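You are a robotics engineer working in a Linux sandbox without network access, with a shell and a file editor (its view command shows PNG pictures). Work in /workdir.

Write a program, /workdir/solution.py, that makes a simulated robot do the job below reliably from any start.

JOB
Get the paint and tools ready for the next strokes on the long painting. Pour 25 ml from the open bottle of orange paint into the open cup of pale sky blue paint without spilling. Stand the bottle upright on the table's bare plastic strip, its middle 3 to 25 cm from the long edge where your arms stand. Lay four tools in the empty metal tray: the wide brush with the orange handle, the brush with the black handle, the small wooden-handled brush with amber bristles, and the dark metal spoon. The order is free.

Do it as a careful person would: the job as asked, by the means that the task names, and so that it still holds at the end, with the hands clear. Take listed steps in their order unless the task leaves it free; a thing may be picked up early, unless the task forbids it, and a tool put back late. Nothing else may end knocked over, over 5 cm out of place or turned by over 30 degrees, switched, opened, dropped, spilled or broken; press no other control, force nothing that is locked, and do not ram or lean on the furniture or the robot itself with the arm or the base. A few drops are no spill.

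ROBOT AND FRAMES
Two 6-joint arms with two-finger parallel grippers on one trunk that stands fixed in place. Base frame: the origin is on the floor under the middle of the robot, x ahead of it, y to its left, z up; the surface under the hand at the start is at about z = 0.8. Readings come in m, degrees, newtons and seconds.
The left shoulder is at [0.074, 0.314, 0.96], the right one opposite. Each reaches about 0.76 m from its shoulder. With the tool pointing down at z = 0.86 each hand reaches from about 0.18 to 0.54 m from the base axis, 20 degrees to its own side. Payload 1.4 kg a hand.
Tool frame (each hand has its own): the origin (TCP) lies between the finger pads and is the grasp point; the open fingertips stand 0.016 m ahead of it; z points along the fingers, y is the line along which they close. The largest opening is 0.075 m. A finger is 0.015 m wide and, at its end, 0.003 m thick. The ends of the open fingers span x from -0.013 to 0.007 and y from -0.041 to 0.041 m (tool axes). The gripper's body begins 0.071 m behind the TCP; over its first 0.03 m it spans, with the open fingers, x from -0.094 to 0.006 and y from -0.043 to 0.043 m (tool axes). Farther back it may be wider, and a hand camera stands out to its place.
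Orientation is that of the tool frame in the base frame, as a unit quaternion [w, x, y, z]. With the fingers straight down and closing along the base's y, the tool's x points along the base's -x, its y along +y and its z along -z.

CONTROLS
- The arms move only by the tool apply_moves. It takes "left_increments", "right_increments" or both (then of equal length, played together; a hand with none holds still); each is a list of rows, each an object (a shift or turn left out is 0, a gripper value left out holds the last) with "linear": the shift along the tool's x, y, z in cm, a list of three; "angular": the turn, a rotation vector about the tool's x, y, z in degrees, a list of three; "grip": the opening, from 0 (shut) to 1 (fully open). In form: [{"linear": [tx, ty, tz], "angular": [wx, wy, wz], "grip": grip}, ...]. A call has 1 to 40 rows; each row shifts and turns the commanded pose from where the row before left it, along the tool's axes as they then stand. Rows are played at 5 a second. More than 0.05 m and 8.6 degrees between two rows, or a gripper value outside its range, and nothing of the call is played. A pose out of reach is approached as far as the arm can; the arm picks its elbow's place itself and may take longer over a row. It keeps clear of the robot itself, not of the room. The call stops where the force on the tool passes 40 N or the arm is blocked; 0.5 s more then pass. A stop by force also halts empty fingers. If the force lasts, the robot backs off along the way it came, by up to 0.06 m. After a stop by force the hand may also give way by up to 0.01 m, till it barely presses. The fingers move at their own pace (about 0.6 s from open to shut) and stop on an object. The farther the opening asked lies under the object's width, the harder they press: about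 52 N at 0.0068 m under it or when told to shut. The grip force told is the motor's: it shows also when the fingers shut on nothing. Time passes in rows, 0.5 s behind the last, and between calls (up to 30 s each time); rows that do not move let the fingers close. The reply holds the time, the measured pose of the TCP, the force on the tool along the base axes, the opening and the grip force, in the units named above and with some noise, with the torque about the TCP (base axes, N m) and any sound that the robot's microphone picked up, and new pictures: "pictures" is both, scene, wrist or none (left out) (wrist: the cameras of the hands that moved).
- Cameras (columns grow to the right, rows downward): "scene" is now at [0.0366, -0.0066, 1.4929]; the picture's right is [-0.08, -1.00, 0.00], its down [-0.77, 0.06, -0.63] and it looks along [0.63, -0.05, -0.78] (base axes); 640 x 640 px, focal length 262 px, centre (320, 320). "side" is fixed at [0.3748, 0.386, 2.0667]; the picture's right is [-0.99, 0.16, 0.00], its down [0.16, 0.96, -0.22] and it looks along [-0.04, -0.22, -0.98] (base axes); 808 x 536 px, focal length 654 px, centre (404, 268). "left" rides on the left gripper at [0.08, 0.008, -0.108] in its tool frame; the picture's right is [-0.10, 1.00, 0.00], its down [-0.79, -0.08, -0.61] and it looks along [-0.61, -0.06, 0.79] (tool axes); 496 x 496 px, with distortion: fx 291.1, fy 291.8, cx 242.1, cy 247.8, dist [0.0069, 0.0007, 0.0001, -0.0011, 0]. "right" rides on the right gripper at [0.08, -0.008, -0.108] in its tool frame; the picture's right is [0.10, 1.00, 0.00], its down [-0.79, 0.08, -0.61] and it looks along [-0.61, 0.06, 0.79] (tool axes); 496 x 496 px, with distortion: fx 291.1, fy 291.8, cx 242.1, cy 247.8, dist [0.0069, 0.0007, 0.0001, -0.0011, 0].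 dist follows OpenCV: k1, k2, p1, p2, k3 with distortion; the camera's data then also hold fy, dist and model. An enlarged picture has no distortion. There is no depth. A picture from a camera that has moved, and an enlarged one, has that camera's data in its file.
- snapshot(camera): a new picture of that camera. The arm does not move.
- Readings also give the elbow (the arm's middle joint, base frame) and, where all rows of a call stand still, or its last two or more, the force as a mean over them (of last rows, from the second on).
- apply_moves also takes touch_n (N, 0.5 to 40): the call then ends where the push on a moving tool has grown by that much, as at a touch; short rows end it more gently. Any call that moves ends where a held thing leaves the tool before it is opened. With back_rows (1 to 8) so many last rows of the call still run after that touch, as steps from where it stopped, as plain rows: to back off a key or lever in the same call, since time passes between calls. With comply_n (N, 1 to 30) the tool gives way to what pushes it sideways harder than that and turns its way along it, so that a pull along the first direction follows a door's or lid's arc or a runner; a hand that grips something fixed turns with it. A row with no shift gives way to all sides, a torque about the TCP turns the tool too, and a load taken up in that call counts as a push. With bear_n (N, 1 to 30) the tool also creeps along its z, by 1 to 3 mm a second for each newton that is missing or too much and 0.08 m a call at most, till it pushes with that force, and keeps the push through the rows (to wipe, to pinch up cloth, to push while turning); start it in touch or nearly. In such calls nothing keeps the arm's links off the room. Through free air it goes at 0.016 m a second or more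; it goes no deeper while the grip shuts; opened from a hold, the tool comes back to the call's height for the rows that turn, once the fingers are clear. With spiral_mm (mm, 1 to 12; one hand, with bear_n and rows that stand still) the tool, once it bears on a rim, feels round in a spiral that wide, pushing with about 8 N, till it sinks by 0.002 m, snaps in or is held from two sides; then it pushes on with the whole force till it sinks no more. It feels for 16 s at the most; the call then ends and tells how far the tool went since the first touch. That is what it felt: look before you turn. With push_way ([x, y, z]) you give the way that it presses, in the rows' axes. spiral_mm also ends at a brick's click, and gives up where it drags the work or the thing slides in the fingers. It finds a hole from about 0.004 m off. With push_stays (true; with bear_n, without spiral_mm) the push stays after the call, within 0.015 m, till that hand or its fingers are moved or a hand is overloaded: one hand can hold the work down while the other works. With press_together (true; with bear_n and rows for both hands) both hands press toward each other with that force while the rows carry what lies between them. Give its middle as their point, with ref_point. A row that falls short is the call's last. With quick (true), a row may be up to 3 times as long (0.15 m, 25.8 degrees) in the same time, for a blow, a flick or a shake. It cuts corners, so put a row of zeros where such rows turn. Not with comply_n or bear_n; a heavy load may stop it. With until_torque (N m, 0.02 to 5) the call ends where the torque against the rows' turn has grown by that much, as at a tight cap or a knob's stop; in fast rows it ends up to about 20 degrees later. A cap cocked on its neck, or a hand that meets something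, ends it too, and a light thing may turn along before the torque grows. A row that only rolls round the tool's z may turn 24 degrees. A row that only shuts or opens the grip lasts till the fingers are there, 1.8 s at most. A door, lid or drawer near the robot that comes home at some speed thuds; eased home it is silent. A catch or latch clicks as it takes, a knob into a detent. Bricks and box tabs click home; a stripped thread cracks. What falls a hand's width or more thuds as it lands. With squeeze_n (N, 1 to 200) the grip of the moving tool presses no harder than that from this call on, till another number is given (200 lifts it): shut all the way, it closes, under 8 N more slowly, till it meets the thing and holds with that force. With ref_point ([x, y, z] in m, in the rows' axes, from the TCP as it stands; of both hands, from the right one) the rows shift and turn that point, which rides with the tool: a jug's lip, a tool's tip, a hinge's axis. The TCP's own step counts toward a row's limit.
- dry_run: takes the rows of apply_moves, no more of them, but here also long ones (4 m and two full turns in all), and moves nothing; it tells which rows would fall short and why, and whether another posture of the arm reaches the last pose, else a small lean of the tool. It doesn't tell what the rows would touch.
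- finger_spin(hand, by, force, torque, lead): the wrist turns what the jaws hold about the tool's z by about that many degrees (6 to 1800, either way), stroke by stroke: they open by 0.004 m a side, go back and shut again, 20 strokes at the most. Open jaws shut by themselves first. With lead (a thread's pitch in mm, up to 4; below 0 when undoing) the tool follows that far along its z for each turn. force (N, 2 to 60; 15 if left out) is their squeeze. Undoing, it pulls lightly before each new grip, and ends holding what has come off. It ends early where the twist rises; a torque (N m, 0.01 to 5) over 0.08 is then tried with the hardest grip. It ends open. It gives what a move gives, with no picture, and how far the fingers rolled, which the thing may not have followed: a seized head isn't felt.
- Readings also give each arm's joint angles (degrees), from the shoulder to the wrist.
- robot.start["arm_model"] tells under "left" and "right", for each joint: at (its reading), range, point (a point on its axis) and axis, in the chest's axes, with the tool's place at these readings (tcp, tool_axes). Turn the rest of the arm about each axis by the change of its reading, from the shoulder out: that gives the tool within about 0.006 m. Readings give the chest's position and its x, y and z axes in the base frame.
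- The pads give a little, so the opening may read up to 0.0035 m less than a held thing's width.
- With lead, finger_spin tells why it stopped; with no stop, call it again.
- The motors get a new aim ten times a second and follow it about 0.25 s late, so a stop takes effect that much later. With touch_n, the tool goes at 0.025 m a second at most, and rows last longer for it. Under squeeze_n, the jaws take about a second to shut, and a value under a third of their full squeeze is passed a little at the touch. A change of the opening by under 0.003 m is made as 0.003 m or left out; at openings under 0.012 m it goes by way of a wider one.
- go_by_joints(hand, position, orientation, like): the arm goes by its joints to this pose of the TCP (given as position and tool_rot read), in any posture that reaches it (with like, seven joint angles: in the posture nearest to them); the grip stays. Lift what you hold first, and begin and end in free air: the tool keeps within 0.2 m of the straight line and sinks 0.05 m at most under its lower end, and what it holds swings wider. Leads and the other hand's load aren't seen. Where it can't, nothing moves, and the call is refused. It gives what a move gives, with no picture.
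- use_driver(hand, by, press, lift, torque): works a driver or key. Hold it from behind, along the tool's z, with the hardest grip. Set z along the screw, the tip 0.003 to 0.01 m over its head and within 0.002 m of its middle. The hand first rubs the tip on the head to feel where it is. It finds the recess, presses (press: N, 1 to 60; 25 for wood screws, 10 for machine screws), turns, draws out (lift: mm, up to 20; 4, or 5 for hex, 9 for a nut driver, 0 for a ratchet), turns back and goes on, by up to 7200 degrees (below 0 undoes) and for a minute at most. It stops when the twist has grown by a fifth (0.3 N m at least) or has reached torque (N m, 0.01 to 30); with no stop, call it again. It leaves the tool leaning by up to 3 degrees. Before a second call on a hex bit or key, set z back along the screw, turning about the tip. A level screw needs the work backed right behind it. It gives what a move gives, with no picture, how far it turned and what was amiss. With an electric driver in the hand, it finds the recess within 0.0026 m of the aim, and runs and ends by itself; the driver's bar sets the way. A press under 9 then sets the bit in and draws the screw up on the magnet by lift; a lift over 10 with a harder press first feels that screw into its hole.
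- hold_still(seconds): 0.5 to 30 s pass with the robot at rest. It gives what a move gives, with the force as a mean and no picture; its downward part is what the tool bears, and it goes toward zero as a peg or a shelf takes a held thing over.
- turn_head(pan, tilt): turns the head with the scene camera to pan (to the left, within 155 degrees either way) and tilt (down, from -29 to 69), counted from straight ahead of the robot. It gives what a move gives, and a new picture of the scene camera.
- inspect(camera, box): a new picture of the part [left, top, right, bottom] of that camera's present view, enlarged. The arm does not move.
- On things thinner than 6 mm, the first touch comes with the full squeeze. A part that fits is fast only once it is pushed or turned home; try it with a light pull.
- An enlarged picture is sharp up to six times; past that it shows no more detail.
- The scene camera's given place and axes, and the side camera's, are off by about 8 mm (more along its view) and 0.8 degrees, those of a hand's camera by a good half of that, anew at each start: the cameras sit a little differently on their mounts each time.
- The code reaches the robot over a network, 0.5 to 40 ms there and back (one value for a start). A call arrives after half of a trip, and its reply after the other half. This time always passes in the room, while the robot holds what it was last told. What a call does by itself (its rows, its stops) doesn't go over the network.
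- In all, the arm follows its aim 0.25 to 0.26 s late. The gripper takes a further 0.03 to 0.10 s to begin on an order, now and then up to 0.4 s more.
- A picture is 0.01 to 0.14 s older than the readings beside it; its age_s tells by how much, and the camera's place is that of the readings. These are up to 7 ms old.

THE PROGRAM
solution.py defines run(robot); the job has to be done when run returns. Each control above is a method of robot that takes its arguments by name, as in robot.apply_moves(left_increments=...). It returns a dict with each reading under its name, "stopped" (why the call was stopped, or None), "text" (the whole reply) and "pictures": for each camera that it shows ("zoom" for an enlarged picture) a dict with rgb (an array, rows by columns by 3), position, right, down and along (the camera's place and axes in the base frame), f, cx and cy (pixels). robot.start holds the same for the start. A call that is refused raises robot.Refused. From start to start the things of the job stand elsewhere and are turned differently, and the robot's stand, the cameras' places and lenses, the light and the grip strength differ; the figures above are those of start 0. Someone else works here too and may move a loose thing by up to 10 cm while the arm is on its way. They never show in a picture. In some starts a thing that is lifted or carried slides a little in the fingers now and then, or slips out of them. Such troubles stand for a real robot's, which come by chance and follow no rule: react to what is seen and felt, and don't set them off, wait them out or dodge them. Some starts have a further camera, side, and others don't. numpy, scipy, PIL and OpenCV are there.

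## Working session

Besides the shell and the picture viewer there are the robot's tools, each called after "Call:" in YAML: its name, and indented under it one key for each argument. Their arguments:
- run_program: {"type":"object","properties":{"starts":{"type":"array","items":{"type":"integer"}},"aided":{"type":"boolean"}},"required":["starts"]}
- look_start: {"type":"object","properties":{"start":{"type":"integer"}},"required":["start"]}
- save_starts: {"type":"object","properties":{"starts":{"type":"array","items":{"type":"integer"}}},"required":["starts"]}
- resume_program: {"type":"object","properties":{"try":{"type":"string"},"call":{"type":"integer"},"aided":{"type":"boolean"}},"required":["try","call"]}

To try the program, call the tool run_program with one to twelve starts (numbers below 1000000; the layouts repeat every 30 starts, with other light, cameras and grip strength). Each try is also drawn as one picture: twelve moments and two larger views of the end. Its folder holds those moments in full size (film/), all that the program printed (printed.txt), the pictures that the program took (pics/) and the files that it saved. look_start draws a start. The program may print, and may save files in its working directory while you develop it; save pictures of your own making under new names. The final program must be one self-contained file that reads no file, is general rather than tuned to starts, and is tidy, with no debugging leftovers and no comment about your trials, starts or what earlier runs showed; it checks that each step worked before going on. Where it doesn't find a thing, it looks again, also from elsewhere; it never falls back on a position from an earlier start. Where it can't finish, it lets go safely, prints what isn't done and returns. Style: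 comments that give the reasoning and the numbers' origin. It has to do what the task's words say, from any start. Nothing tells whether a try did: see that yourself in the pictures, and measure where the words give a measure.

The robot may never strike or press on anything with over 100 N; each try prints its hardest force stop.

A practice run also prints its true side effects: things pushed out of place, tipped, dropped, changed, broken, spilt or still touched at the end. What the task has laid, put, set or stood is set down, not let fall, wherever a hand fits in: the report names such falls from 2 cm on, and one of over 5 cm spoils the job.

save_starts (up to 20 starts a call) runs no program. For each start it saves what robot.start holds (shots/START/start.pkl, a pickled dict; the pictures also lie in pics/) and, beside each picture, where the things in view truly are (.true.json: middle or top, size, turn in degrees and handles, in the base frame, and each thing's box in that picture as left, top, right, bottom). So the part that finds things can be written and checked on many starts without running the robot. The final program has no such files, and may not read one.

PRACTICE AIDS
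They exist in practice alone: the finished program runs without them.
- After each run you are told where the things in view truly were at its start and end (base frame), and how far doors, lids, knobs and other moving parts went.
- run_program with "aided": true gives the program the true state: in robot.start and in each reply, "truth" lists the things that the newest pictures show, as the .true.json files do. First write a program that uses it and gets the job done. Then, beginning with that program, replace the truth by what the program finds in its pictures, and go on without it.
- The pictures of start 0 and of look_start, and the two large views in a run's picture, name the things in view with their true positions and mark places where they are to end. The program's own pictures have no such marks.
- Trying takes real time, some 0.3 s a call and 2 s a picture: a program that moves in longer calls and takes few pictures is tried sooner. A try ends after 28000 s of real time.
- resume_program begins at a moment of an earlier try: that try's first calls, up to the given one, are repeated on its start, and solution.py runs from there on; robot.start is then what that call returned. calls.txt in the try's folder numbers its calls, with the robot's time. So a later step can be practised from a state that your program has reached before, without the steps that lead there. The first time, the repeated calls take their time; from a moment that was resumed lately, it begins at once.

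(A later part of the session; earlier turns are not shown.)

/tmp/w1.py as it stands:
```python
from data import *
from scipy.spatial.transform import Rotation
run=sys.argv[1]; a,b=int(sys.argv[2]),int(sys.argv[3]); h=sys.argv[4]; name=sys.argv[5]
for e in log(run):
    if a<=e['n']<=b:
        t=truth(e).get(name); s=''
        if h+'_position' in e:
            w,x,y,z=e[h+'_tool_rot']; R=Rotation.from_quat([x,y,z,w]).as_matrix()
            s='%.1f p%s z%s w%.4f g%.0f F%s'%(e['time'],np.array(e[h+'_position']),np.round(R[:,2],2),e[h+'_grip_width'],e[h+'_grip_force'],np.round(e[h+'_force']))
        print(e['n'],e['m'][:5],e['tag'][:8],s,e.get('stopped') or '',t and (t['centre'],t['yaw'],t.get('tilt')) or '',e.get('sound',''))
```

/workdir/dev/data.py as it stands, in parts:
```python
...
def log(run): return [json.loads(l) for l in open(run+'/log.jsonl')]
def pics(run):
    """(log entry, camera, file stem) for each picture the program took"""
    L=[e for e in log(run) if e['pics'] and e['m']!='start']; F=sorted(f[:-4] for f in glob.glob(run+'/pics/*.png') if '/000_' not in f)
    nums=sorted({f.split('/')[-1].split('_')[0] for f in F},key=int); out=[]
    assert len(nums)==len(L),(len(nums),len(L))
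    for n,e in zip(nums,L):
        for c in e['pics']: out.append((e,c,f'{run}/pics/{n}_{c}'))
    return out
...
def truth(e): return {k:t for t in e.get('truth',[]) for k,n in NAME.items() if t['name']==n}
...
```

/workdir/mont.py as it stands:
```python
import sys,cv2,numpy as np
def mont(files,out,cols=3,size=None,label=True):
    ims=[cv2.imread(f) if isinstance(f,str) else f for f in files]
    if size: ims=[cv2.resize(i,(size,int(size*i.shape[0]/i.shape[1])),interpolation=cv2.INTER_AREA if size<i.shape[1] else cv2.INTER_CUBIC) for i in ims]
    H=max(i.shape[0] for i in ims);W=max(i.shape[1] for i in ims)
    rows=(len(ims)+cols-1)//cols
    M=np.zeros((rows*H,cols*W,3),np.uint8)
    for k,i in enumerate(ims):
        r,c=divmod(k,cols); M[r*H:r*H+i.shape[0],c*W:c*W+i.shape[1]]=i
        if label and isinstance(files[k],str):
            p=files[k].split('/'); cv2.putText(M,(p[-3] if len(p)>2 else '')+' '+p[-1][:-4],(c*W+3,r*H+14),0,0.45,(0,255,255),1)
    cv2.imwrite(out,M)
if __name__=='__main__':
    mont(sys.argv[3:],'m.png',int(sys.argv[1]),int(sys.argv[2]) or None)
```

```bash
cd /workdir; ./py /tmp/w1.py runs/024_start38 208 219 left "orange squeeze bottle"; ./py /tmp/w1.py runs/024_start48 218 246 left "orange squeeze bottle"; ./py /tmp/w1.py runs/024_start48 350 382 left "orange squeeze bottle" | awk 'NR%2==1'; cat dev/data.py; cat /tmp/v6.py
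```

```text
208 apply take bot 228.6 p[0.384  0.3579 0.8825] z[ 0.69  0.6  -0.41] w0.0749 g0 F[-1. -0.  3.]   
209 apply take bot 230.1 p[0.4124 0.3865 0.8708] z[ 0.7   0.61 -0.37] w0.0749 g0 F[-3. -0.  1.]   
210 apply take bot 230.8 p[0.4157 0.3881 0.874 ] z[ 0.7   0.61 -0.36] w0.0749 g0 F[-1. -1. -1.]   
211 snaps take bot    
212 apply take bot 231.6 p[0.4169 0.3862 0.8757] z[ 0.7   0.61 -0.36] w0.0749 g0 F[-3.  1. -1.]   
213 apply take bot 232.9 p[0.4183 0.3856 0.8761] z[ 0.71  0.61 -0.35] w0.0598 g38 F[-3.  0.  0.]   
214 apply take bot 234.2 p[0.4067 0.385  0.897 ] z[ 0.68  0.61 -0.41] w0.0598 g37 F[-1.  1. -6.]   
215 apply  237.1 p[0.3495 0.3561 0.9454] z[ 0.73  0.6  -0.33] w0.0000 g0 F[ 2. -1.  0.] stopped in row 5 (left hand): the held thing left the tool; the commanded pose is now the measured one  
216 apply  240.0 p[0.1418 0.5241 0.999 ] z[ 0.08  0.25 -0.97] w0.0000 g0 F[ 0. -3. -3.]   
217 inspe survey    
218 inspe survey    
219 inspe survey    
218 apply take bot 231.7 p[0.3859 0.2564 0.8871] z[ 0.83  0.37 -0.42] w0.0749 g0 F[ 1. -2. -2.]   
219 apply take bot 233.2 p[0.4243 0.2761 0.8815] z[ 0.85  0.38 -0.36] w0.0749 g0 F[-3.  2.  0.]   
220 apply take bot 233.9 p[0.4272 0.2755 0.8815] z[ 0.85  0.38 -0.36] w0.0749 g0 F[-3.  1.  2.]   
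221 snaps take bot    
222 apply take bot 234.8 p[0.4303 0.2741 0.8826] z[ 0.85  0.38 -0.36] w0.0749 g0 F[-3.  1.  2.]   
223 apply take bot 236.6 p[0.4309 0.2742 0.8831] z[ 0.85  0.38 -0.35] w0.0584 g32 F[-2.  1.  1.]   
224 apply take bot 237.9 p[0.4213 0.2769 0.9047] z[ 0.83  0.39 -0.4 ] w0.0584 g32 F[-0.  1. -9.]   
225 apply  245.7 p[0.5902 0.3381 0.9547] z[ 0.47 -0.34 -0.81] w0.0574 g31 F[-9. -2. -6.]   
226 apply align 40 246.4 p[0.5903 0.3381 0.9548] z[ 0.47 -0.34 -0.81] w0.0574 g31 F[-7. -1. -4.]   
227 apply align 40 247.1 p[0.594  0.3384 0.9616] z[ 0.48 -0.35 -0.8 ] w0.0574 g31 F[-6. -0. -4.]   
228 apply align 40 247.8 p[0.5954 0.3392 0.9626] z[ 0.49 -0.34 -0.8 ] w0.0574 g31 F[-4. -2. -4.]   
229 apply align 40 248.5 p[0.5971 0.3389 0.9621] z[ 0.49 -0.35 -0.8 ] w0.0574 g31 F[ 6.  1. -0.]   
230 inspe align 40    
231 apply obs 255.8 p[0.597  0.3389 0.962 ] z[ 0.49 -0.35 -0.8 ] w0.0574 g32 F[ 3.  0. -1.]   
232 apply obs 256.5 p[0.597 0.339 0.962] z[ 0.49 -0.35 -0.8 ] w0.0574 g32 F[ 3.  1. -2.]   
233 hold_ obs 258.0 p[0.597  0.3389 0.962 ] z[ 0.49 -0.35 -0.8 ] w0.0574 g31 F[ 3. -0. -2.]   
234 snaps obs    
235 inspe obs    
236 inspe obs    
237 apply align 52 259.8 p[0.5828 0.3609 0.9391] z[ 0.47 -0.19 -0.86] w0.0574 g32 F[ 8.  2. -1.]   
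238 apply align 52 260.5 p[0.5817 0.3612 0.9404] z[ 0.47 -0.18 -0.86] w0.0574 g31 F[-1.  0. -6.]   
239 apply align 52 261.2 p[0.5829 0.3617 0.947 ] z[ 0.48 -0.18 -0.86] w0.0574 g31 F[-2.  0. -7.]   
240 inspe align 52    
241 apply after 262.0 p[0.5821 0.364  0.9493] z[ 0.49 -0.14 -0.86] w0.0574 g31 F[ 5.  1. -1.]   
242 apply after 262.7 p[0.5789 0.3627 0.9418] z[ 0.48 -0.14 -0.87] w0.0574 g30 F[-6. -0. -5.]   
243 apply pour 263.4 p[0.5789 0.3628 0.942 ] z[ 0.48 -0.14 -0.87] w0.0574 g31 F[ 0.  1. -3.]   
244 inspe pour    
245 apply pour 264.2 p[0.5801 0.3629 0.9421] z[ 0.48 -0.13 -0.87] w0.0574 g31 F[ 3.  1. -1.]   
246 inspe pour    
350 inspe pour    
352 inspe pour    
354 inspe pour    
356 inspe pour    
358 apply  313.9 p[0.5812 0.3542 0.9589] z[ 0.49 -0.33 -0.8 ] w0.0571 g29 F[-2. -2. -4.]   
360 apply stand 323.4 p[ 0.4372 -0.0042  0.9207] z[ 0.72 -0.58 -0.38] w0.0571 g28 F[-2.  2.  0.]   
362 apply stand 324.8 p[ 0.4398 -0.008   0.925 ] z[ 0.73 -0.58 -0.35] w0.0571 g29 F[ 1. -0. -0.]   
364 apply stand 326.3 p[ 0.4384 -0.0073  0.9121] z[ 0.73 -0.58 -0.35] w0.0571 g29 F[ 0.  0. -1.]   
366 apply stand 327.7 p[ 0.4376 -0.0076  0.9049] z[ 0.73 -0.58 -0.35] w0.0571 g29 F[ 0.  0. -0.]   
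368 apply stand 329.1 p[ 0.4372 -0.0073  0.897 ] z[ 0.73 -0.58 -0.35] w0.0571 g29 F[1. 0. 0.]   
370 apply stand 330.5 p[ 0.4374 -0.0075  0.8891] z[ 0.73 -0.59 -0.35] w0.0571 g28 F[ 0. -0.  0.]   
372 apply stand 331.9 p[ 0.4398 -0.0097  0.8882] z[ 0.74 -0.59 -0.32] w0.0571 g29 F[0. 0. 1.]   
374 apply stand 333.4 p[ 0.4421 -0.0119  0.8879] z[ 0.75 -0.6  -0.3 ] w0.0571 g29 F[-1.  1.  3.]   
376 apply stand 334.8 p[ 0.4417 -0.0115  0.8886] z[ 0.75 -0.6  -0.3 ] w0.0571 g28 F[ 1. -2. -5.]   
378 apply stand 338.0 p[0.369  0.0473 0.9213] z[ 0.72 -0.57 -0.4 ] w0.0749 g0 F[ 4. -3. -2.]   
380 snaps b1    
382 apply  373.3 p[0.1491 0.518  1.0221] z[ 0.15  0.19 -0.97] w0.0749 g0 F[ 1. -0. -3.]   
import sys,json,glob,os,numpy as np,cv2
sys.path[:0]=['/workdir','/workdir/dev']
from mont import mont
np.set_printoptions(precision=4,suppress=True,linewidth=200)
def load(f):
    j=json.load(open(f+'.json')); p={k:(np.array(v) if isinstance(v,list) else v) for k,v in j.items()}; p['rgb']=np.ascontiguousarray(cv2.imread(f+'.png')[...,::-1]); return p
def log(run): return [json.loads(l) for l in open(run+'/log.jsonl')]
def pics(run):
    """(log entry, camera, file stem) for each picture the program took"""
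    L=[e for e in log(run) if e['pics'] and e['m']!='start']; F=sorted(f[:-4] for f in glob.glob(run+'/pics/*.png') if '/000_' not in f)
    nums=sorted({f.split('/')[-1].split('_')[0] for f in F},key=int); out=[]
    assert len(nums)==len(L),(len(nums),len(L))
    for n,e in zip(nums,L):
        for c in e['pics']: out.append((e,c,f'{run}/pics/{n}_{c}'))
    return out
NAME=dict(bottle='orange squeeze bottle',cup='sky blue paint cup',wide='wide orange brush',black='black mop brush',small='small amber brush',spoon='old spoon',tray='metal drip tray',cap='orange nozzle cap',strip='bare front strip')
def truth(e): return {k:t for t in e.get('truth',[]) for k,n in NAME.items() if t['name']==n}
def lib(*parts):
    ns={}
    exec(compile('\n'.join(open(f).read() for f in sorted(glob.glob('/workdir/src/*.py')) if not parts or os.path.basename(f)[0] in parts),'lib','exec'),ns); return ns
def show(ims,cols,size=None): mont([np.ascontiguousarray(np.clip(i,0,255).astype('u1')[...,::-1]) if i.ndim==3 else cv2.cvtColor(np.clip(i,0,255).astype('u1'),cv2.COLOR_GRAY2BGR) for i in ims],'/workdir/m.png',cols,size)
from data import *
F=[]
for a in sys.argv[3:]:
    run,N=a.split(':'); N=[int(x) for x in N.split(',')]
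    F+=[f+'.png' for e,c,f in pics('runs/'+run) if e['n'] in N]
mont(F,'m.png',int(sys.argv[1]),int(sys.argv[2]))
```

```bash
cd /workdir; ./py /tmp/v6.py 4 400 024_start48:221,230,240,380 024_start38:211,237 024_start27:422,589
```

```text
(no output)
```

View /workdir/m.png

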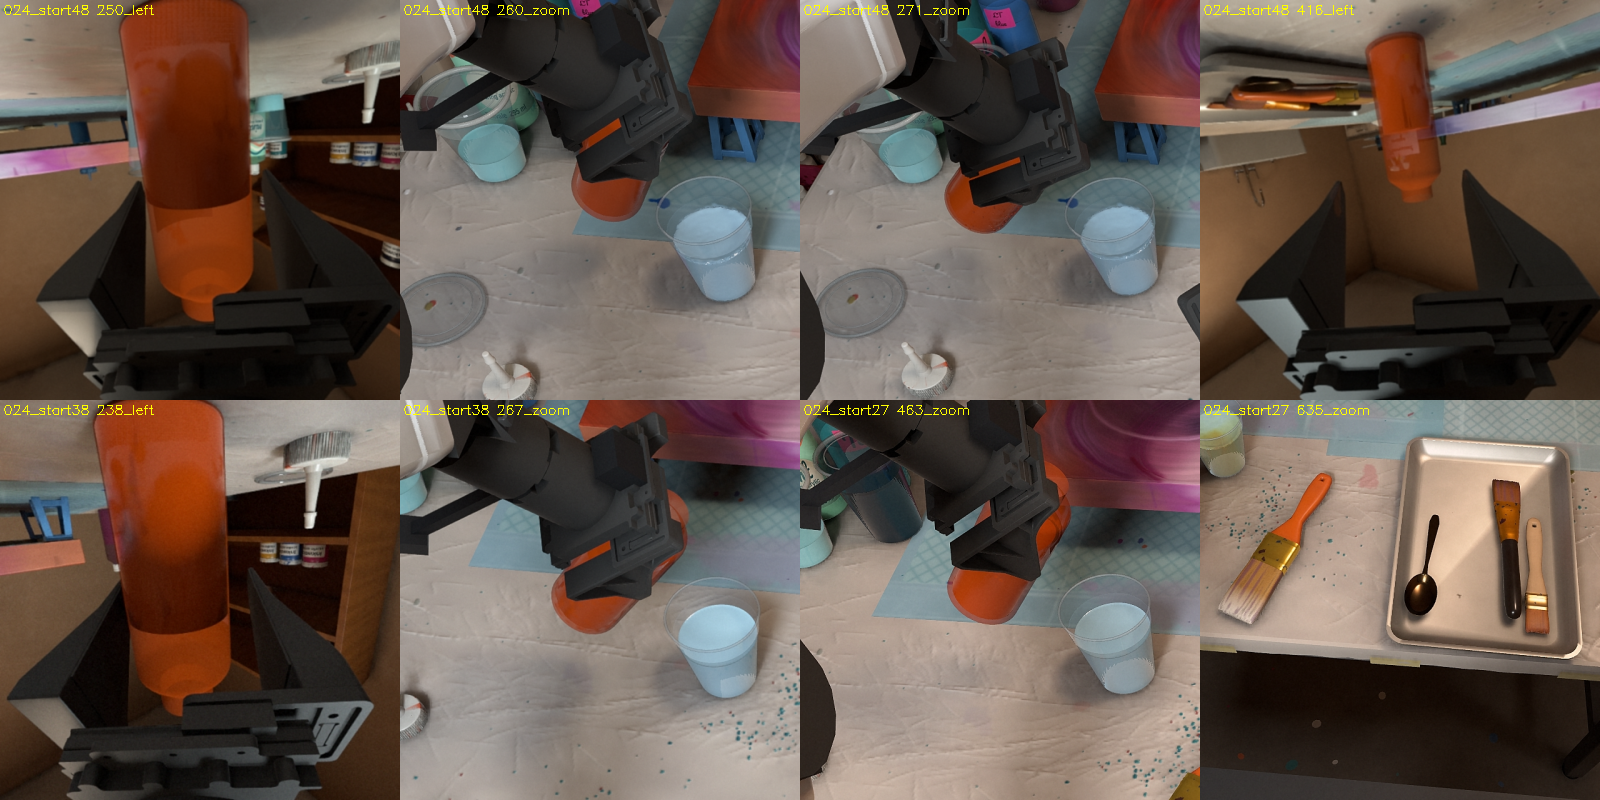

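View /workdir/runs/024_start48/film.png

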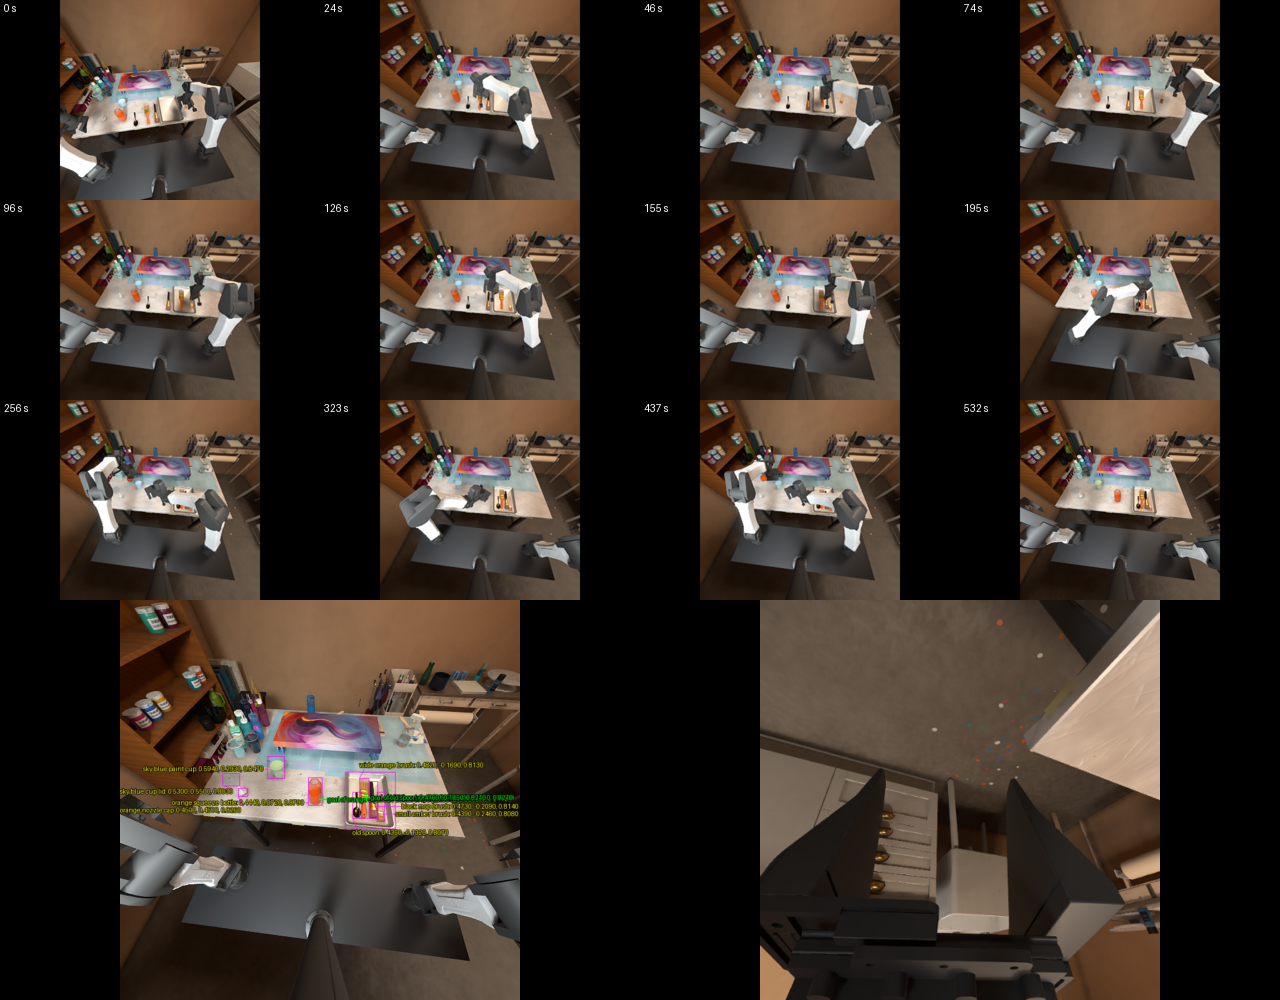

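```bash
cd /workdir; cat > /tmp/s1.py <<'E'
from data import *
from scipy.spatial.transform import Rotation
for run in sys.argv[1:]:
    print(run); last=None; k=0
    for e in log(run):
        if 'left_position' in e:
            w,x,y,z=e['left_tool_rot']; R=Rotation.from_quat([x,y,z,w]).as_matrix(); p=np.array(e['left_position']); W=e['left_grip_width']; G=e['left_grip_force']
        t=truth(e).get('bottle')
        if t and e['pics'] and 0.04<W<0.066 and G>5:
            if k==0: print(t)
            k+=1
            if k<4 or k%6==0:
                print(e['n'],e['tag'][:8],'w%.4f'%W,'in tool',np.round(1000*R.T@(np.array(t['centre'])-p)),'tilt',t.get('tilt'),'nominal tilt %.0f'%np.degrees(np.arccos((R@np.array([-np.sin(np.radians(69)),0,-np.cos(np.radians(69))]))[2])))
E
./py /tmp/s1.py runs/024_start48 runs/024_start27 runs/023_start24 runs/024_start49
```

```text
runs/024_start48
{'name': 'orange squeeze bottle', 'centre': [0.598, 0.344, 0.958], 'size': [0.06, 0.06, 0.158], 'yaw': 4.0, 'tilt': 32, 'foot_top_z': [0.87, 1.046]}
230 align 40 w0.0574 in tool [6. 2. 2.] tilt 32 nominal tilt 40
234 obs w0.0574 in tool [6. 1. 1.] tilt 31 nominal tilt 40
235 obs w0.0574 in tool [6. 1. 1.] tilt 31 nominal tilt 40
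244 pour w0.0574 in tool [8. 2. 1.] tilt 44 nominal tilt 54
256 pour w0.0571 in tool [7. 2. 1.] tilt 51 nominal tilt 63
268 pour w0.0571 in tool [ 7.  2. -0.] tilt 55 nominal tilt 68
280 pour w0.0571 in tool [ 7.  3. -0.] tilt 58 nominal tilt 71
292 pour w0.0571 in tool [7. 3. 0.] tilt 59 nominal tilt 75
304 pour w0.0571 in tool [7. 3. 0.] tilt 63 nominal tilt 78
316 pour w0.0571 in tool [ 6.  3. -0.] tilt 66 nominal tilt 81
328 pour w0.0571 in tool [ 7.  3. -0.] tilt 70 nominal tilt 86
340 pour w0.0571 in tool [7. 3. 0.] tilt 73 nominal tilt 89
352 pour w0.0571 in tool [ 7.  3. -0.] tilt 76 nominal tilt 93
412 obs w0.0571 in tool [5. 2. 1.] tilt 41 nominal tilt 40
430 pour w0.0571 in tool [ 4.  2. -0.] tilt 61 nominal tilt 60
442 pour w0.0571 in tool [5. 2. 0.] tilt 68 nominal tilt 67
454 pour w0.0571 in tool [ 5.  2. -0.] tilt 71 nominal tilt 70
466 pour w0.0571 in tool [ 4.  3. -1.] tilt 74 nominal tilt 74
478 pour w0.0571 in tool [ 5.  2. -1.] tilt 78 nominal tilt 77
490 pour w0.0571 in tool [ 5.  2. -1.] tilt 82 nominal tilt 81
502 pour w0.0571 in tool [ 4.  2. -1.] tilt 83 nominal tilt 82
514 pour w0.0571 in tool [ 4.  2. -1.] tilt 82 nominal tilt 82
526 pour w0.0571 in tool [ 4.  3. -2.] tilt 82 nominal tilt 82
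runs/024_start27
{'name': 'orange squeeze bottle', 'centre': [0.575, 0.334, 0.971], 'size': [0.06, 0.06, 0.158], 'yaw': 23.0, 'tilt': 37, 'foot_top_z': [0.884, 1.058]}
422 align 40 w0.0590 in tool [8. 3. 4.] tilt 37 nominal tilt 40
426 obs w0.0590 in tool [8. 2. 4.] tilt 37 nominal tilt 40
427 obs w0.0590 in tool [8. 2. 4.] tilt 37 nominal tilt 40
436 pour w0.0590 in tool [7. 2. 7.] tilt 50 nominal tilt 54
448 pour w0.0590 in tool [6. 1. 7.] tilt 59 nominal tilt 62
460 pour w0.0580 in tool [7. 1. 7.] tilt 62 nominal tilt 68
472 pour w0.0580 in tool [7. 1. 8.] tilt 65 nominal tilt 71
484 pour w0.0580 in tool [6. 1. 8.] tilt 68 nominal tilt 74
496 pour w0.0580 in tool [6. 1. 8.] tilt 71 nominal tilt 78
508 pour w0.0580 in tool [5. 2. 9.] tilt 75 nominal tilt 81
520 pour w0.0580 in tool [5. 2. 9.] tilt 78 nominal tilt 85
532 pour w0.0580 in tool [5. 2. 9.] tilt 81 nominal tilt 88
544 pour w0.0580 in tool [3. 1. 9.] tilt 81 nominal tilt 87
556 pour w0.0580 in tool [5. 2. 9.] tilt 81 nominal tilt 87
runs/023_start24
{'name': 'orange squeeze bottle', 'centre': [0.51, 0.224, 0.955], 'size': [0.06, 0.06, 0.158], 'yaw': 72.0, 'tilt': 32, 'foot_top_z': [0.869, 1.042]}
34 align 40 w0.0567 in tool [11. -3.  5.] tilt 32 nominal tilt 40
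37 obs w0.0567 in tool [11. -3.  5.] tilt 32 nominal tilt 40
38 obs w0.0567 in tool [11. -3.  5.] tilt 32 nominal tilt 40
45 pour w0.0567 in tool [10. -3.  5.] tilt 46 nominal tilt 54
57 pour w0.0567 in tool [10. -3.  5.] tilt 54 nominal tilt 62
69 pour w0.0567 in tool [10. -4.  5.] tilt 60 nominal tilt 68
81 pour w0.0567 in tool [ 9. -4.  5.] tilt 63 nominal tilt 71
93 pour w0.0567 in tool [ 9. -3.  4.] tilt 66 nominal tilt 74
105 pour w0.0567 in tool [ 9. -3.  5.] tilt 70 nominal tilt 78
117 pour w0.0567 in tool [ 9. -4.  4.] tilt 73 nominal tilt 81
129 pour w0.0567 in tool [10. -3.  5.] tilt 77 nominal tilt 85
141 pour w0.0567 in tool [ 7. -4.  4.] tilt 78 nominal tilt 86
153 pour w0.0567 in tool [ 7. -4.  5.] tilt 77 nominal tilt 85
165 pour w0.0567 in tool [10. -3.  5.] tilt 77 nominal tilt 85
176 late w0.0567 in tool [ 8. -4.  5.] tilt 64 nominal tilt 72
runs/024_start49
{'name': 'orange squeeze bottle', 'centre': [0.428, 0.371, 0.971], 'size': [0.06, 0.06, 0.158], 'yaw': -25.0, 'tilt': 39, 'foot_top_z': [0.883, 1.059]}
214 align 40 w0.0581 in tool [11. -5. -1.] tilt 39 nominal tilt 40
217 obs w0.0581 in tool [11. -5. -1.] tilt 39 nominal tilt 40
218 obs w0.0581 in tool [11. -5. -1.] tilt 39 nominal tilt 40
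225 pour w0.0581 in tool [11. -5. -2.] tilt 52 nominal tilt 54
237 pour w0.0581 in tool [11. -4. -3.] tilt 61 nominal tilt 62
249 pour w0.0581 in tool [10. -4. -2.] tilt 66 nominal tilt 67
261 pour w0.0581 in tool [10. -4. -2.] tilt 69 nominal tilt 71
273 pour w0.0581 in tool [10. -3. -3.] tilt 73 nominal tilt 74
285 pour w0.0581 in tool [10. -2. -3.] tilt 77 nominal tilt 78
297 pour w0.0581 in tool [10. -3. -3.] tilt 80 nominal tilt 81
309 pour w0.0581 in tool [11. -2. -3.] tilt 82 nominal tilt 84
321 pour w0.0581 in tool [ 9. -2. -4.] tilt 82 nominal tilt 83
333 pour w0.0581 in tool [ 9. -3. -4.] tilt 82 nominal tilt 83
```

```bash
cd /workdir; cat > /tmp/s2.py <<'E'
from data import *
from scipy.spatial.transform import Rotation
# held things: pose in the tool frame at each call; print jumps
for run in sys.argv[1:]:
    out=[]; st={}
    L=log(run); first={}
    for e in L:
        T=truth(e)
        for k,t in T.items():
            if k not in first: first[k]=np.array(t['centre'])
        for h in ('left','right'):
            if h+'_position' not in e: continue
            w,x,y,z=e[h+'_tool_rot']; R=Rotation.from_quat([x,y,z,w]).as_matrix(); p=np.array(e[h+'_position']); W=e[h+'_grip_width']; G=e[h+'_grip_force']
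            if G<5 or W<0.002: st.pop(h,None); continue
            c=[(np.linalg.norm(np.array(t['centre'])-p),k) for k,t in T.items() if k in('bottle','wide','black','small','spoon')]
            if not c or min(c)[0]>0.07: continue
            k=st[h][0] if h in st else min(c)[1]
            if k not in T: continue
            t=T[k]; loc=1000*R.T@(np.array(t['centre'])-p)
            ang=t.get('tilt',0)-(np.degrees(np.arccos((R@np.array([-np.sin(np.radians(69)),0,-np.cos(np.radians(69))]))[2])) if k=='bottle' else 0)
            if h not in st: out.append('  #%d %s %s G%.0f w%.4f'%(e['n'],h,k,G,W)) if '-v' in os.environ.get('V','') else None
            elif np.linalg.norm(loc-st[h][1])>6 or abs(ang-st[h][2])>3.5 or abs(W-st[h][3])>0.0004:
                out.append('  #%d %s %s %s d%s ang %.0f->%.0f w %.4f->%.4f G%.0f'%(e['n'],e['tag'][:6],h,k,np.round(loc-st[h][1]),st[h][2],ang,st[h][3],W,G))
            st[h]=(k,loc,ang,W)
    print(run); print('\n'.join(out))
E
./py /tmp/s2.py runs/024_* runs/022_* runs/021_*
```

```text
Traceback (most recent call last):
  File "/tmp/s2.py", line 10, in <module>
    if k not in first: first[k]=np.array(t['centre'])
                                         ~^^^^^^^^^^
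KeyError: 'centre'
```

```bash
cd /workdir; sed -i "s/T=truth(e)/T={k:t for k,t in truth(e).items() if 'centre' in t}/" /tmp/s2.py; ./py /tmp/s2.py runs/024_* runs/022_* runs/021_* | cut -c1-150
```

```text
runs/024_start25
  #80 carry  right black d[-1.  5. -2.] ang 7->6 w 0.0213->0.0205 G59
  #129 carry  right small d[-3. -8.  0.] ang 4->4 w 0.0179->0.0179 G60
  #172 carry  left spoon d[-7. 22.  8.] ang 7->4 w 0.0099->0.0099 G60
  #211 take b left bottle d[-0. -0. -1.] ang -5->-0 w 0.0578->0.0578 G35
  #212  left bottle d[-13.  -5.  -9.] ang -0->-5 w 0.0578->0.0578 G36
  #345 stand left bottle d[17. 19.  1.] ang -6->-1 w 0.0578->0.0578 G35
runs/024_start27
  #36 carry  left wide d[12. 14.  8.] ang 4->5 w 0.0245->0.0243 G53
  #37  left wide d[-11. -15.  -9.] ang 5->5 w 0.0243->0.0243 G53
  #185 carry  left spoon d[-1.  7.  4.] ang 6->2 w 0.0094->0.0094 G53
  #276 carry  left wide d[4. 9. 3.] ang 2->2 w 0.0243->0.0243 G54
  #277  left wide d[ -4. -11.  -3.] ang 2->2 w 0.0243->0.0243 G53
  #418 take b left bottle d[ 0.  1. -1.] ang -3->1 w 0.0590->0.0590 G37
  #419  left bottle d[-7.  2. -2.] ang 1->-3 w 0.0590->0.0590 G36
  #457 pour left bottle d[ 0. -0.  1.] ang -3->-6 w 0.0590->0.0580 G31
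  #566 stand left bottle d[ 6.  0. -2.] ang -6->6 w 0.0580->0.0580 G37
runs/024_start31
  #30 carry  left wide d[-3.  5.  3.] ang 1->0 w 0.0244->0.0244 G53
runs/024_start33
  #73 carry  right black d[ 5.  4. -3.] ang 5->7 w 0.0212->0.0212 G59
  #120 carry  right small d[-6. -6. -2.] ang 6->6 w 0.0180->0.0180 G59
  #170 carry  right spoon d[-20.  -1.   5.] ang 5->2 w 0.0096->0.0096 G59
  #214  left bottle d[-4. -3. -3.] ang 1->-3 w 0.0597->0.0597 G37
  #332 stand left bottle d[6. 6. 1.] ang -3->-0 w 0.0594->0.0594 G37
runs/024_start35
  #171 carry  left spoon d[-1.  3.  3.] ang 4->0 w 0.0090->0.0090 G55
  #344 stand left bottle d[ 7.  5. -2.] ang -3->1 w 0.0591->0.0589 G30
runs/024_start38
  #33 carry  left wide d[ 2. -3.  5.] ang 3->4 w 0.0241->0.0241 G53
  #174 carry  left spoon d[-1. -9.  3.] ang 3->5 w 0.0088->0.0088 G53
  #369 stand left bottle d[-1. -7. -2.] ang -2->1 w 0.0567->0.0567 G38
runs/024_start48
  #224 take b left bottle d[ 1. -0. -1.] ang -3->1 w 0.0584->0.0584 G32
  #225  left bottle d[0. 1. 6.] ang 1->-9 w 0.0584->0.0574 G31
  #357  left bottle d[-2. -1.  3.] ang -17->-13 w 0.0571->0.0571 G29
  #359 stand left bottle d[ 1. -2. -1.] ang -13->16 w 0.0571->0.0571 G29
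  #360 stand left bottle d[-1.  2.  1.] ang 16->20 w 0.0571->0.0571 G28
  #403  left bottle d[ 0.  2. -1.] ang -3->1 w 0.0571->0.0571 G31
runs/024_start49
  #166 carry  left spoon d[-5.  7.  4.] ang 6->7 w 0.0083->0.0083 G59
  #208 take b left bottle d[ 0. -1. -1.] ang -6->0 w 0.0581->0.0581 G35
  #345 stand left bottle d[ 4. 10.  2.] ang -1->-0 w 0.0581->0.0581 G35
runs/022_start11
  #70 carry  left black d[-4.  0.  5.] ang 4->3 w 0.0219->0.0207 G53
  #325 stand left bottle d[ 5.  2. -3.] ang -0->0 w 0.0568->0.0568 G36
runs/022_start13
  #30 carry  left wide d[2. 3. 3.] ang 3->7 w 0.0242->0.0242 G51
  #161 carry  left spoon d[ 3. -0.  4.] ang 2->9 w 0.0086->0.0086 G51
runs/022_start18

runs/022_start19
  #155 carry  left spoon d[-5.  6.  3.] ang 3->4 w 0.0083->0.0083 G59
  #189  left bottle d[14. -3. 21.] ang -0->-22 w 0.0530->0.0512 G34
  #200 align  left bottle d[-11.  -2.   5.] ang -21->-30 w 0.0512->0.0499 G32
  #214 pour left bottle d[-1.  0.  0.] ang -35->-37 w 0.0499->0.0494 G34
runs/022_start21
  #29 carry  left wide d[ 3. -4.  4.] ang 2->3 w 0.0242->0.0242 G56
  #150 carry  left spoon d[ 3. -6.  4.] ang 1->2 w 0.0087->0.0087 G56
  #184  left bottle d[ 8. -1.  4.] ang 1->2 w 0.0596->0.0596 G34
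  #300 stand left bottle d[-6.  2.  1.] ang 1->3 w 0.0596->0.0596 G34
runs/022_start22
  #191 take b left bottle d[31.  0.  2.] ang -0->-0 w 0.0591->0.0567 G34
  #192  left bottle d[ 7. -2.  2.] ang -0->-3 w 0.0567->0.0567 G34
runs/022_start24
  #170 carry  left spoon d[-1. -0.  4.] ang 5->1 w 0.0088->0.0088 G51
runs/022_start8
  #31 carry  left wide d[ 2. -3.  5.] ang 3->3 w 0.0242->0.0242 G53
  #125 carry  left spoon d[-2. -7.  4.] ang 3->5 w 0.0086->0.0086 G53
  #185  left bottle d[ 3. -5.  3.] ang 0->2 w 0.0598->0.0598 G37
  #302 stand left bottle d[-4. -7. -5.] ang 2->1 w 0.0595->0.0595 G37
runs/021_start1
  #27 take w left wide d[1. 0. 4.] ang 1->6 w 0.0244->0.0241 G53
  #31 carry  left wide d[ 2. -5. -2.] ang 4->8 w 0.0241->0.0241 G53
  #37 carry  left wide d[-2.  6.  2.] ang 7->6 w 0.0241->0.0241 G53
  #46 carry  left wide d[-1.  5.  5.] ang 6->9 w 0.0241->0.0241 G53
  #166 carry  left spoon d[-0.  6.  3.] ang 6->4 w 0.0092->0.0092 G54
  #169 carry  left spoon d[ 0. -7. -4.] ang 4->5 w 0.0092->0.0092 G53
  #176 carry  left spoon d[-1.  7.  3.] ang 4->4 w 0.0092->0.0092 G53
  #179 carry  left spoon d[ 1. -7. -4.] ang 4->4 w 0.0092->0.0092 G53
  #186 carry  left spoon d[-1.  6.  2.] ang 4->4 w 0.0092->0.0092 G53
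  #189 carry  left spoon d[ 0. -6. -3.] ang 5->4 w 0.0092->0.0092 G53
  #231  left bottle d[-6.  0. -2.] ang 0->-1 w 0.0570->0.0570 G38
  #361 stand left bottle d[ 5. -2.  4.] ang -1->2 w 0.0570->0.0570 G37
  #449 carry  left wide d[-3.  5.  2.] ang 2->1 w 0.0241->0.0241 G53
runs/021_start14
  #28 carry  right wide d[-5.  0. -5.] ang 4->3 w 0.0464->0.0464 G51
  #162 carry  left spoon d[10. -2.  4.] ang 2->4 w 0.0097->0.0097 G51
  #196 take b left bottle d[32. -1.  1.] ang -0->-1 w 0.0572->0.0570 G40
  #197  left bottle d[ 5. -0.  4.] ang -1->-1 w 0.0570->0.0570 G40
  #332 stand left bottle d[-0. -4. -5.] ang -1->-0 w 0.0570->0.0570 G40
```

```bash
cd /workdir; cat > /tmp/c1.py <<'E'
from data import *
F=[]
for run in sys.argv[1:]:
    F+=[f+'.png' for e,c,f in pics(run) if e['tag'].startswith('carry')][:4]
mont(F,'m.png',4,400)
E
./py /tmp/c1.py runs/024_start25 runs/024_start33 runs/024_start38 runs/024_start49
```

```text
(no output)
```

View /workdir/m.png

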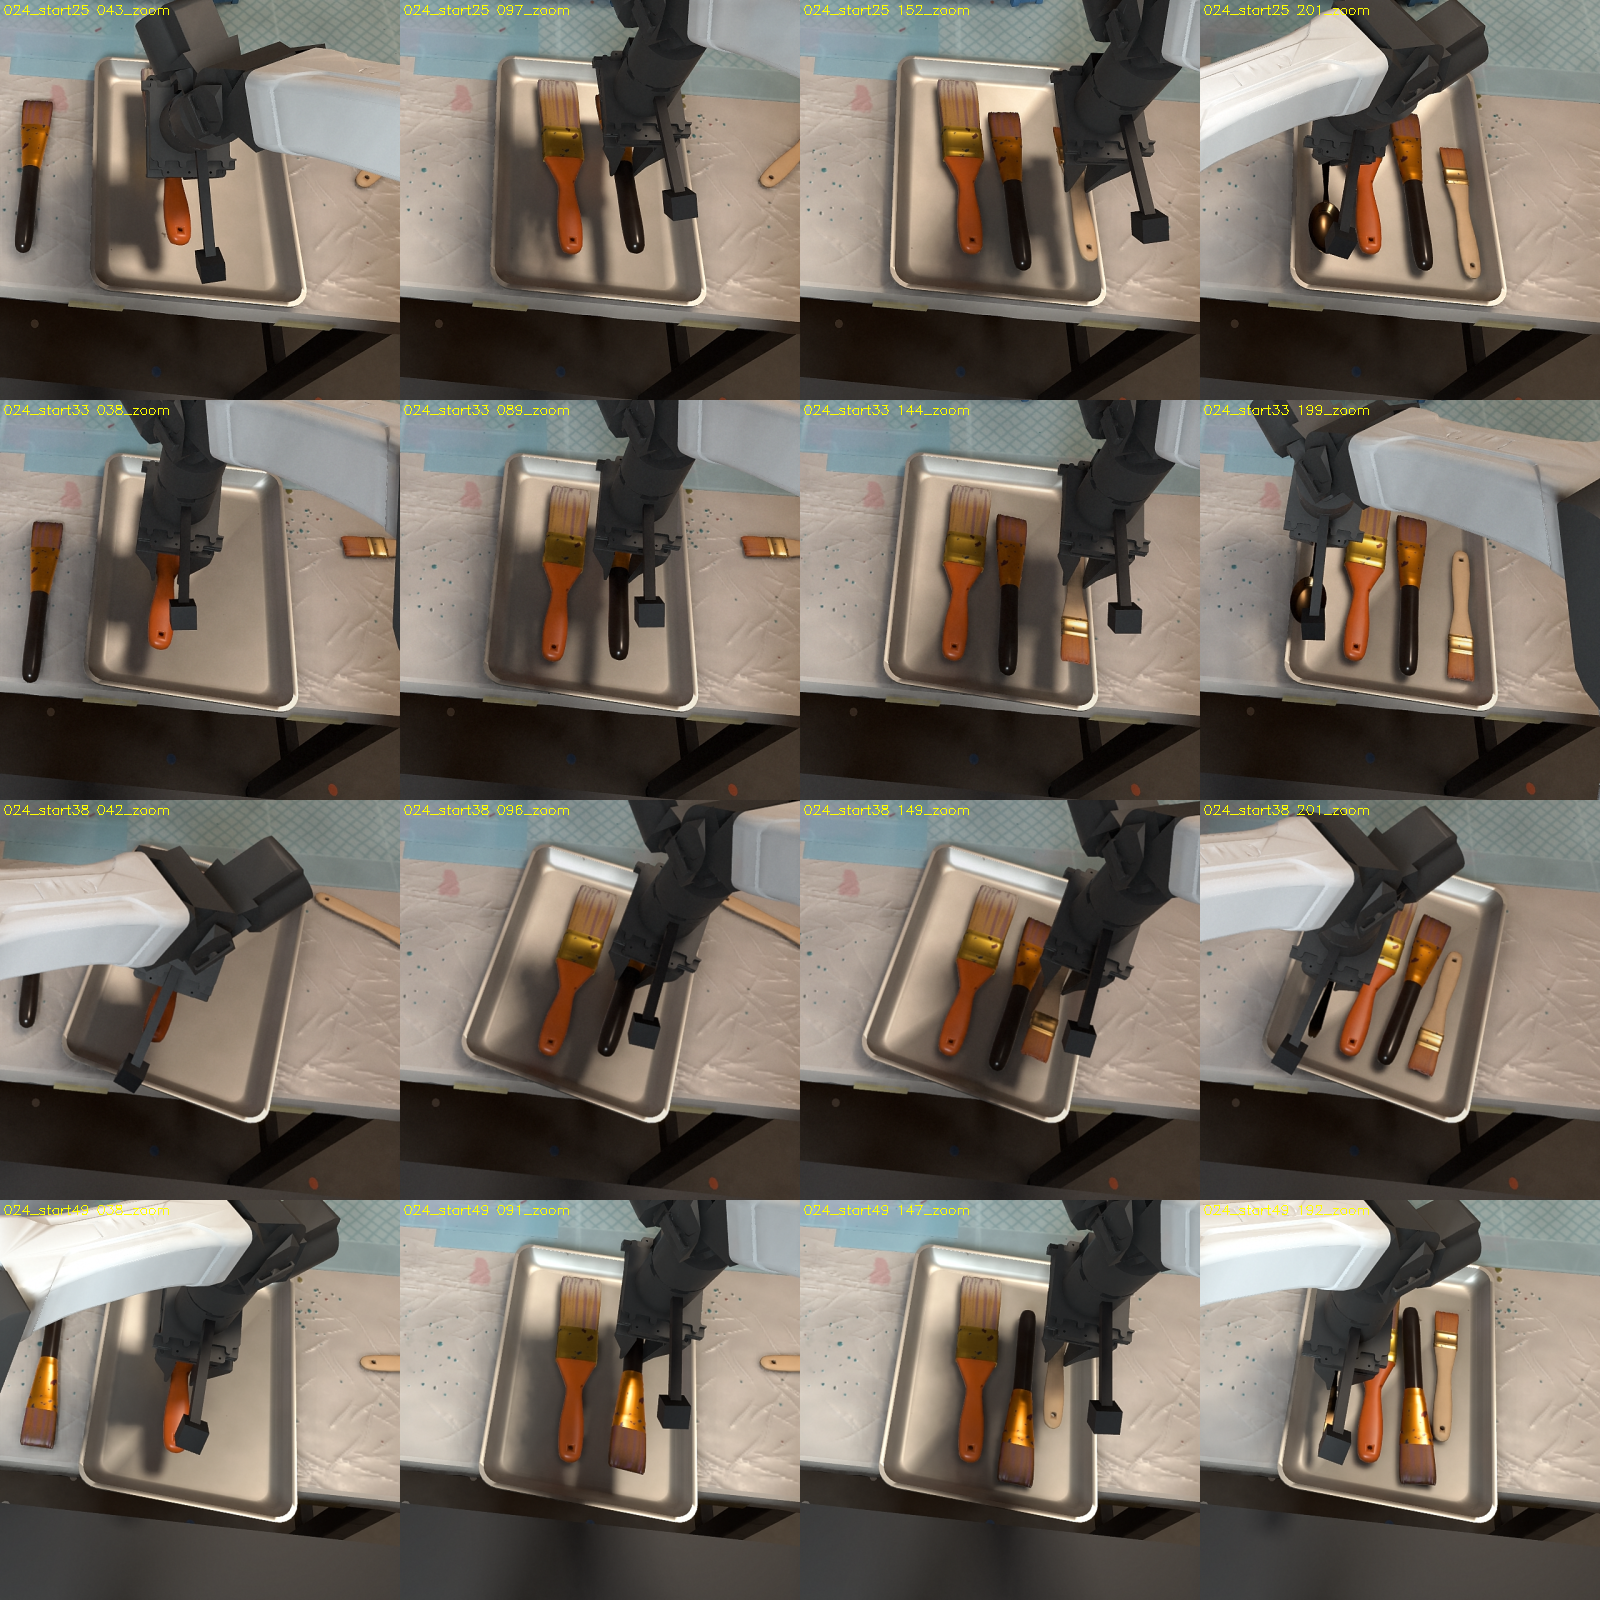

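```bash
cd /workdir; cat > /tmp/s3.py <<'E'
from data import *
for run in sys.argv[1:]:
    if not os.path.exists(run+'/log.jsonl'): continue
    last={}; held=False
    for e in log(run):
        if 'left_position' in e: H=[(np.array(e[h+'_position']),e[h+'_grip_force']) for h in ('left','right')]
        for t in e.get('truth',[]):
            if 'centre' not in t or 'riser' in t['name'] or 'leg' in t['name']: continue
            c=np.array(t['centre']); k=t['name']
            if sum(x['name']==k for x in e['truth'])>1: continue
            near=min([np.linalg.norm(p-c) for p,g in H if g>5] or [9])
            if k in last and np.linalg.norm(c-last[k][0])>0.012 and near>0.09 and last[k][1]>0.09:
                print(run,'#%d..%d'%(last[k][2],e['n']),e['tag'],k,last[k][0],c,'hand dist',[round(np.linalg.norm(p-c),2) for p,g in H])
            last[k]=(c,near,e['n'])
E
./py /tmp/s3.py runs/* | cut -c1-200
```

```text
runs/021_start14 #26..70 carry black brush absorbent pad [0.888 0.218 0.8  ] [ 0.871 -0.22   0.8  ] hand dist [np.float64(1.06), np.float64(0.44)]
runs/021_start14 #117..215 pour absorbent pad [ 0.871 -0.22   0.8  ] [0.888 0.218 0.8  ] hand dist [np.float64(0.38), np.float64(0.56)]
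runs/022_start13 #29..30 carry wide brush absorbent pad [0.888 0.218 0.8  ] [ 0.871 -0.22   0.8  ] hand dist [np.float64(0.43), np.float64(0.81)]
runs/022_start19 #184..185 take bottle orange squeeze bottle [0.37  0.399 0.879] [0.389 0.401 0.879] hand dist [np.float64(0.04), np.float64(0.97)]
runs/024_start27 #320..342  absorbent pad [ 0.921 -0.17   0.8  ] [0.938 0.268 0.8  ] hand dist [np.float64(0.45), np.float64(1.14)]
runs/024_start27 #342..372 carry wide brush absorbent pad [0.938 0.268 0.8  ] [ 0.921 -0.17   0.8  ] hand dist [np.float64(0.42), np.float64(0.88)]
runs/024_start27 #372..393  absorbent pad [ 0.921 -0.17   0.8  ] [0.938 0.268 0.8  ] hand dist [np.float64(0.45), np.float64(1.14)]
```

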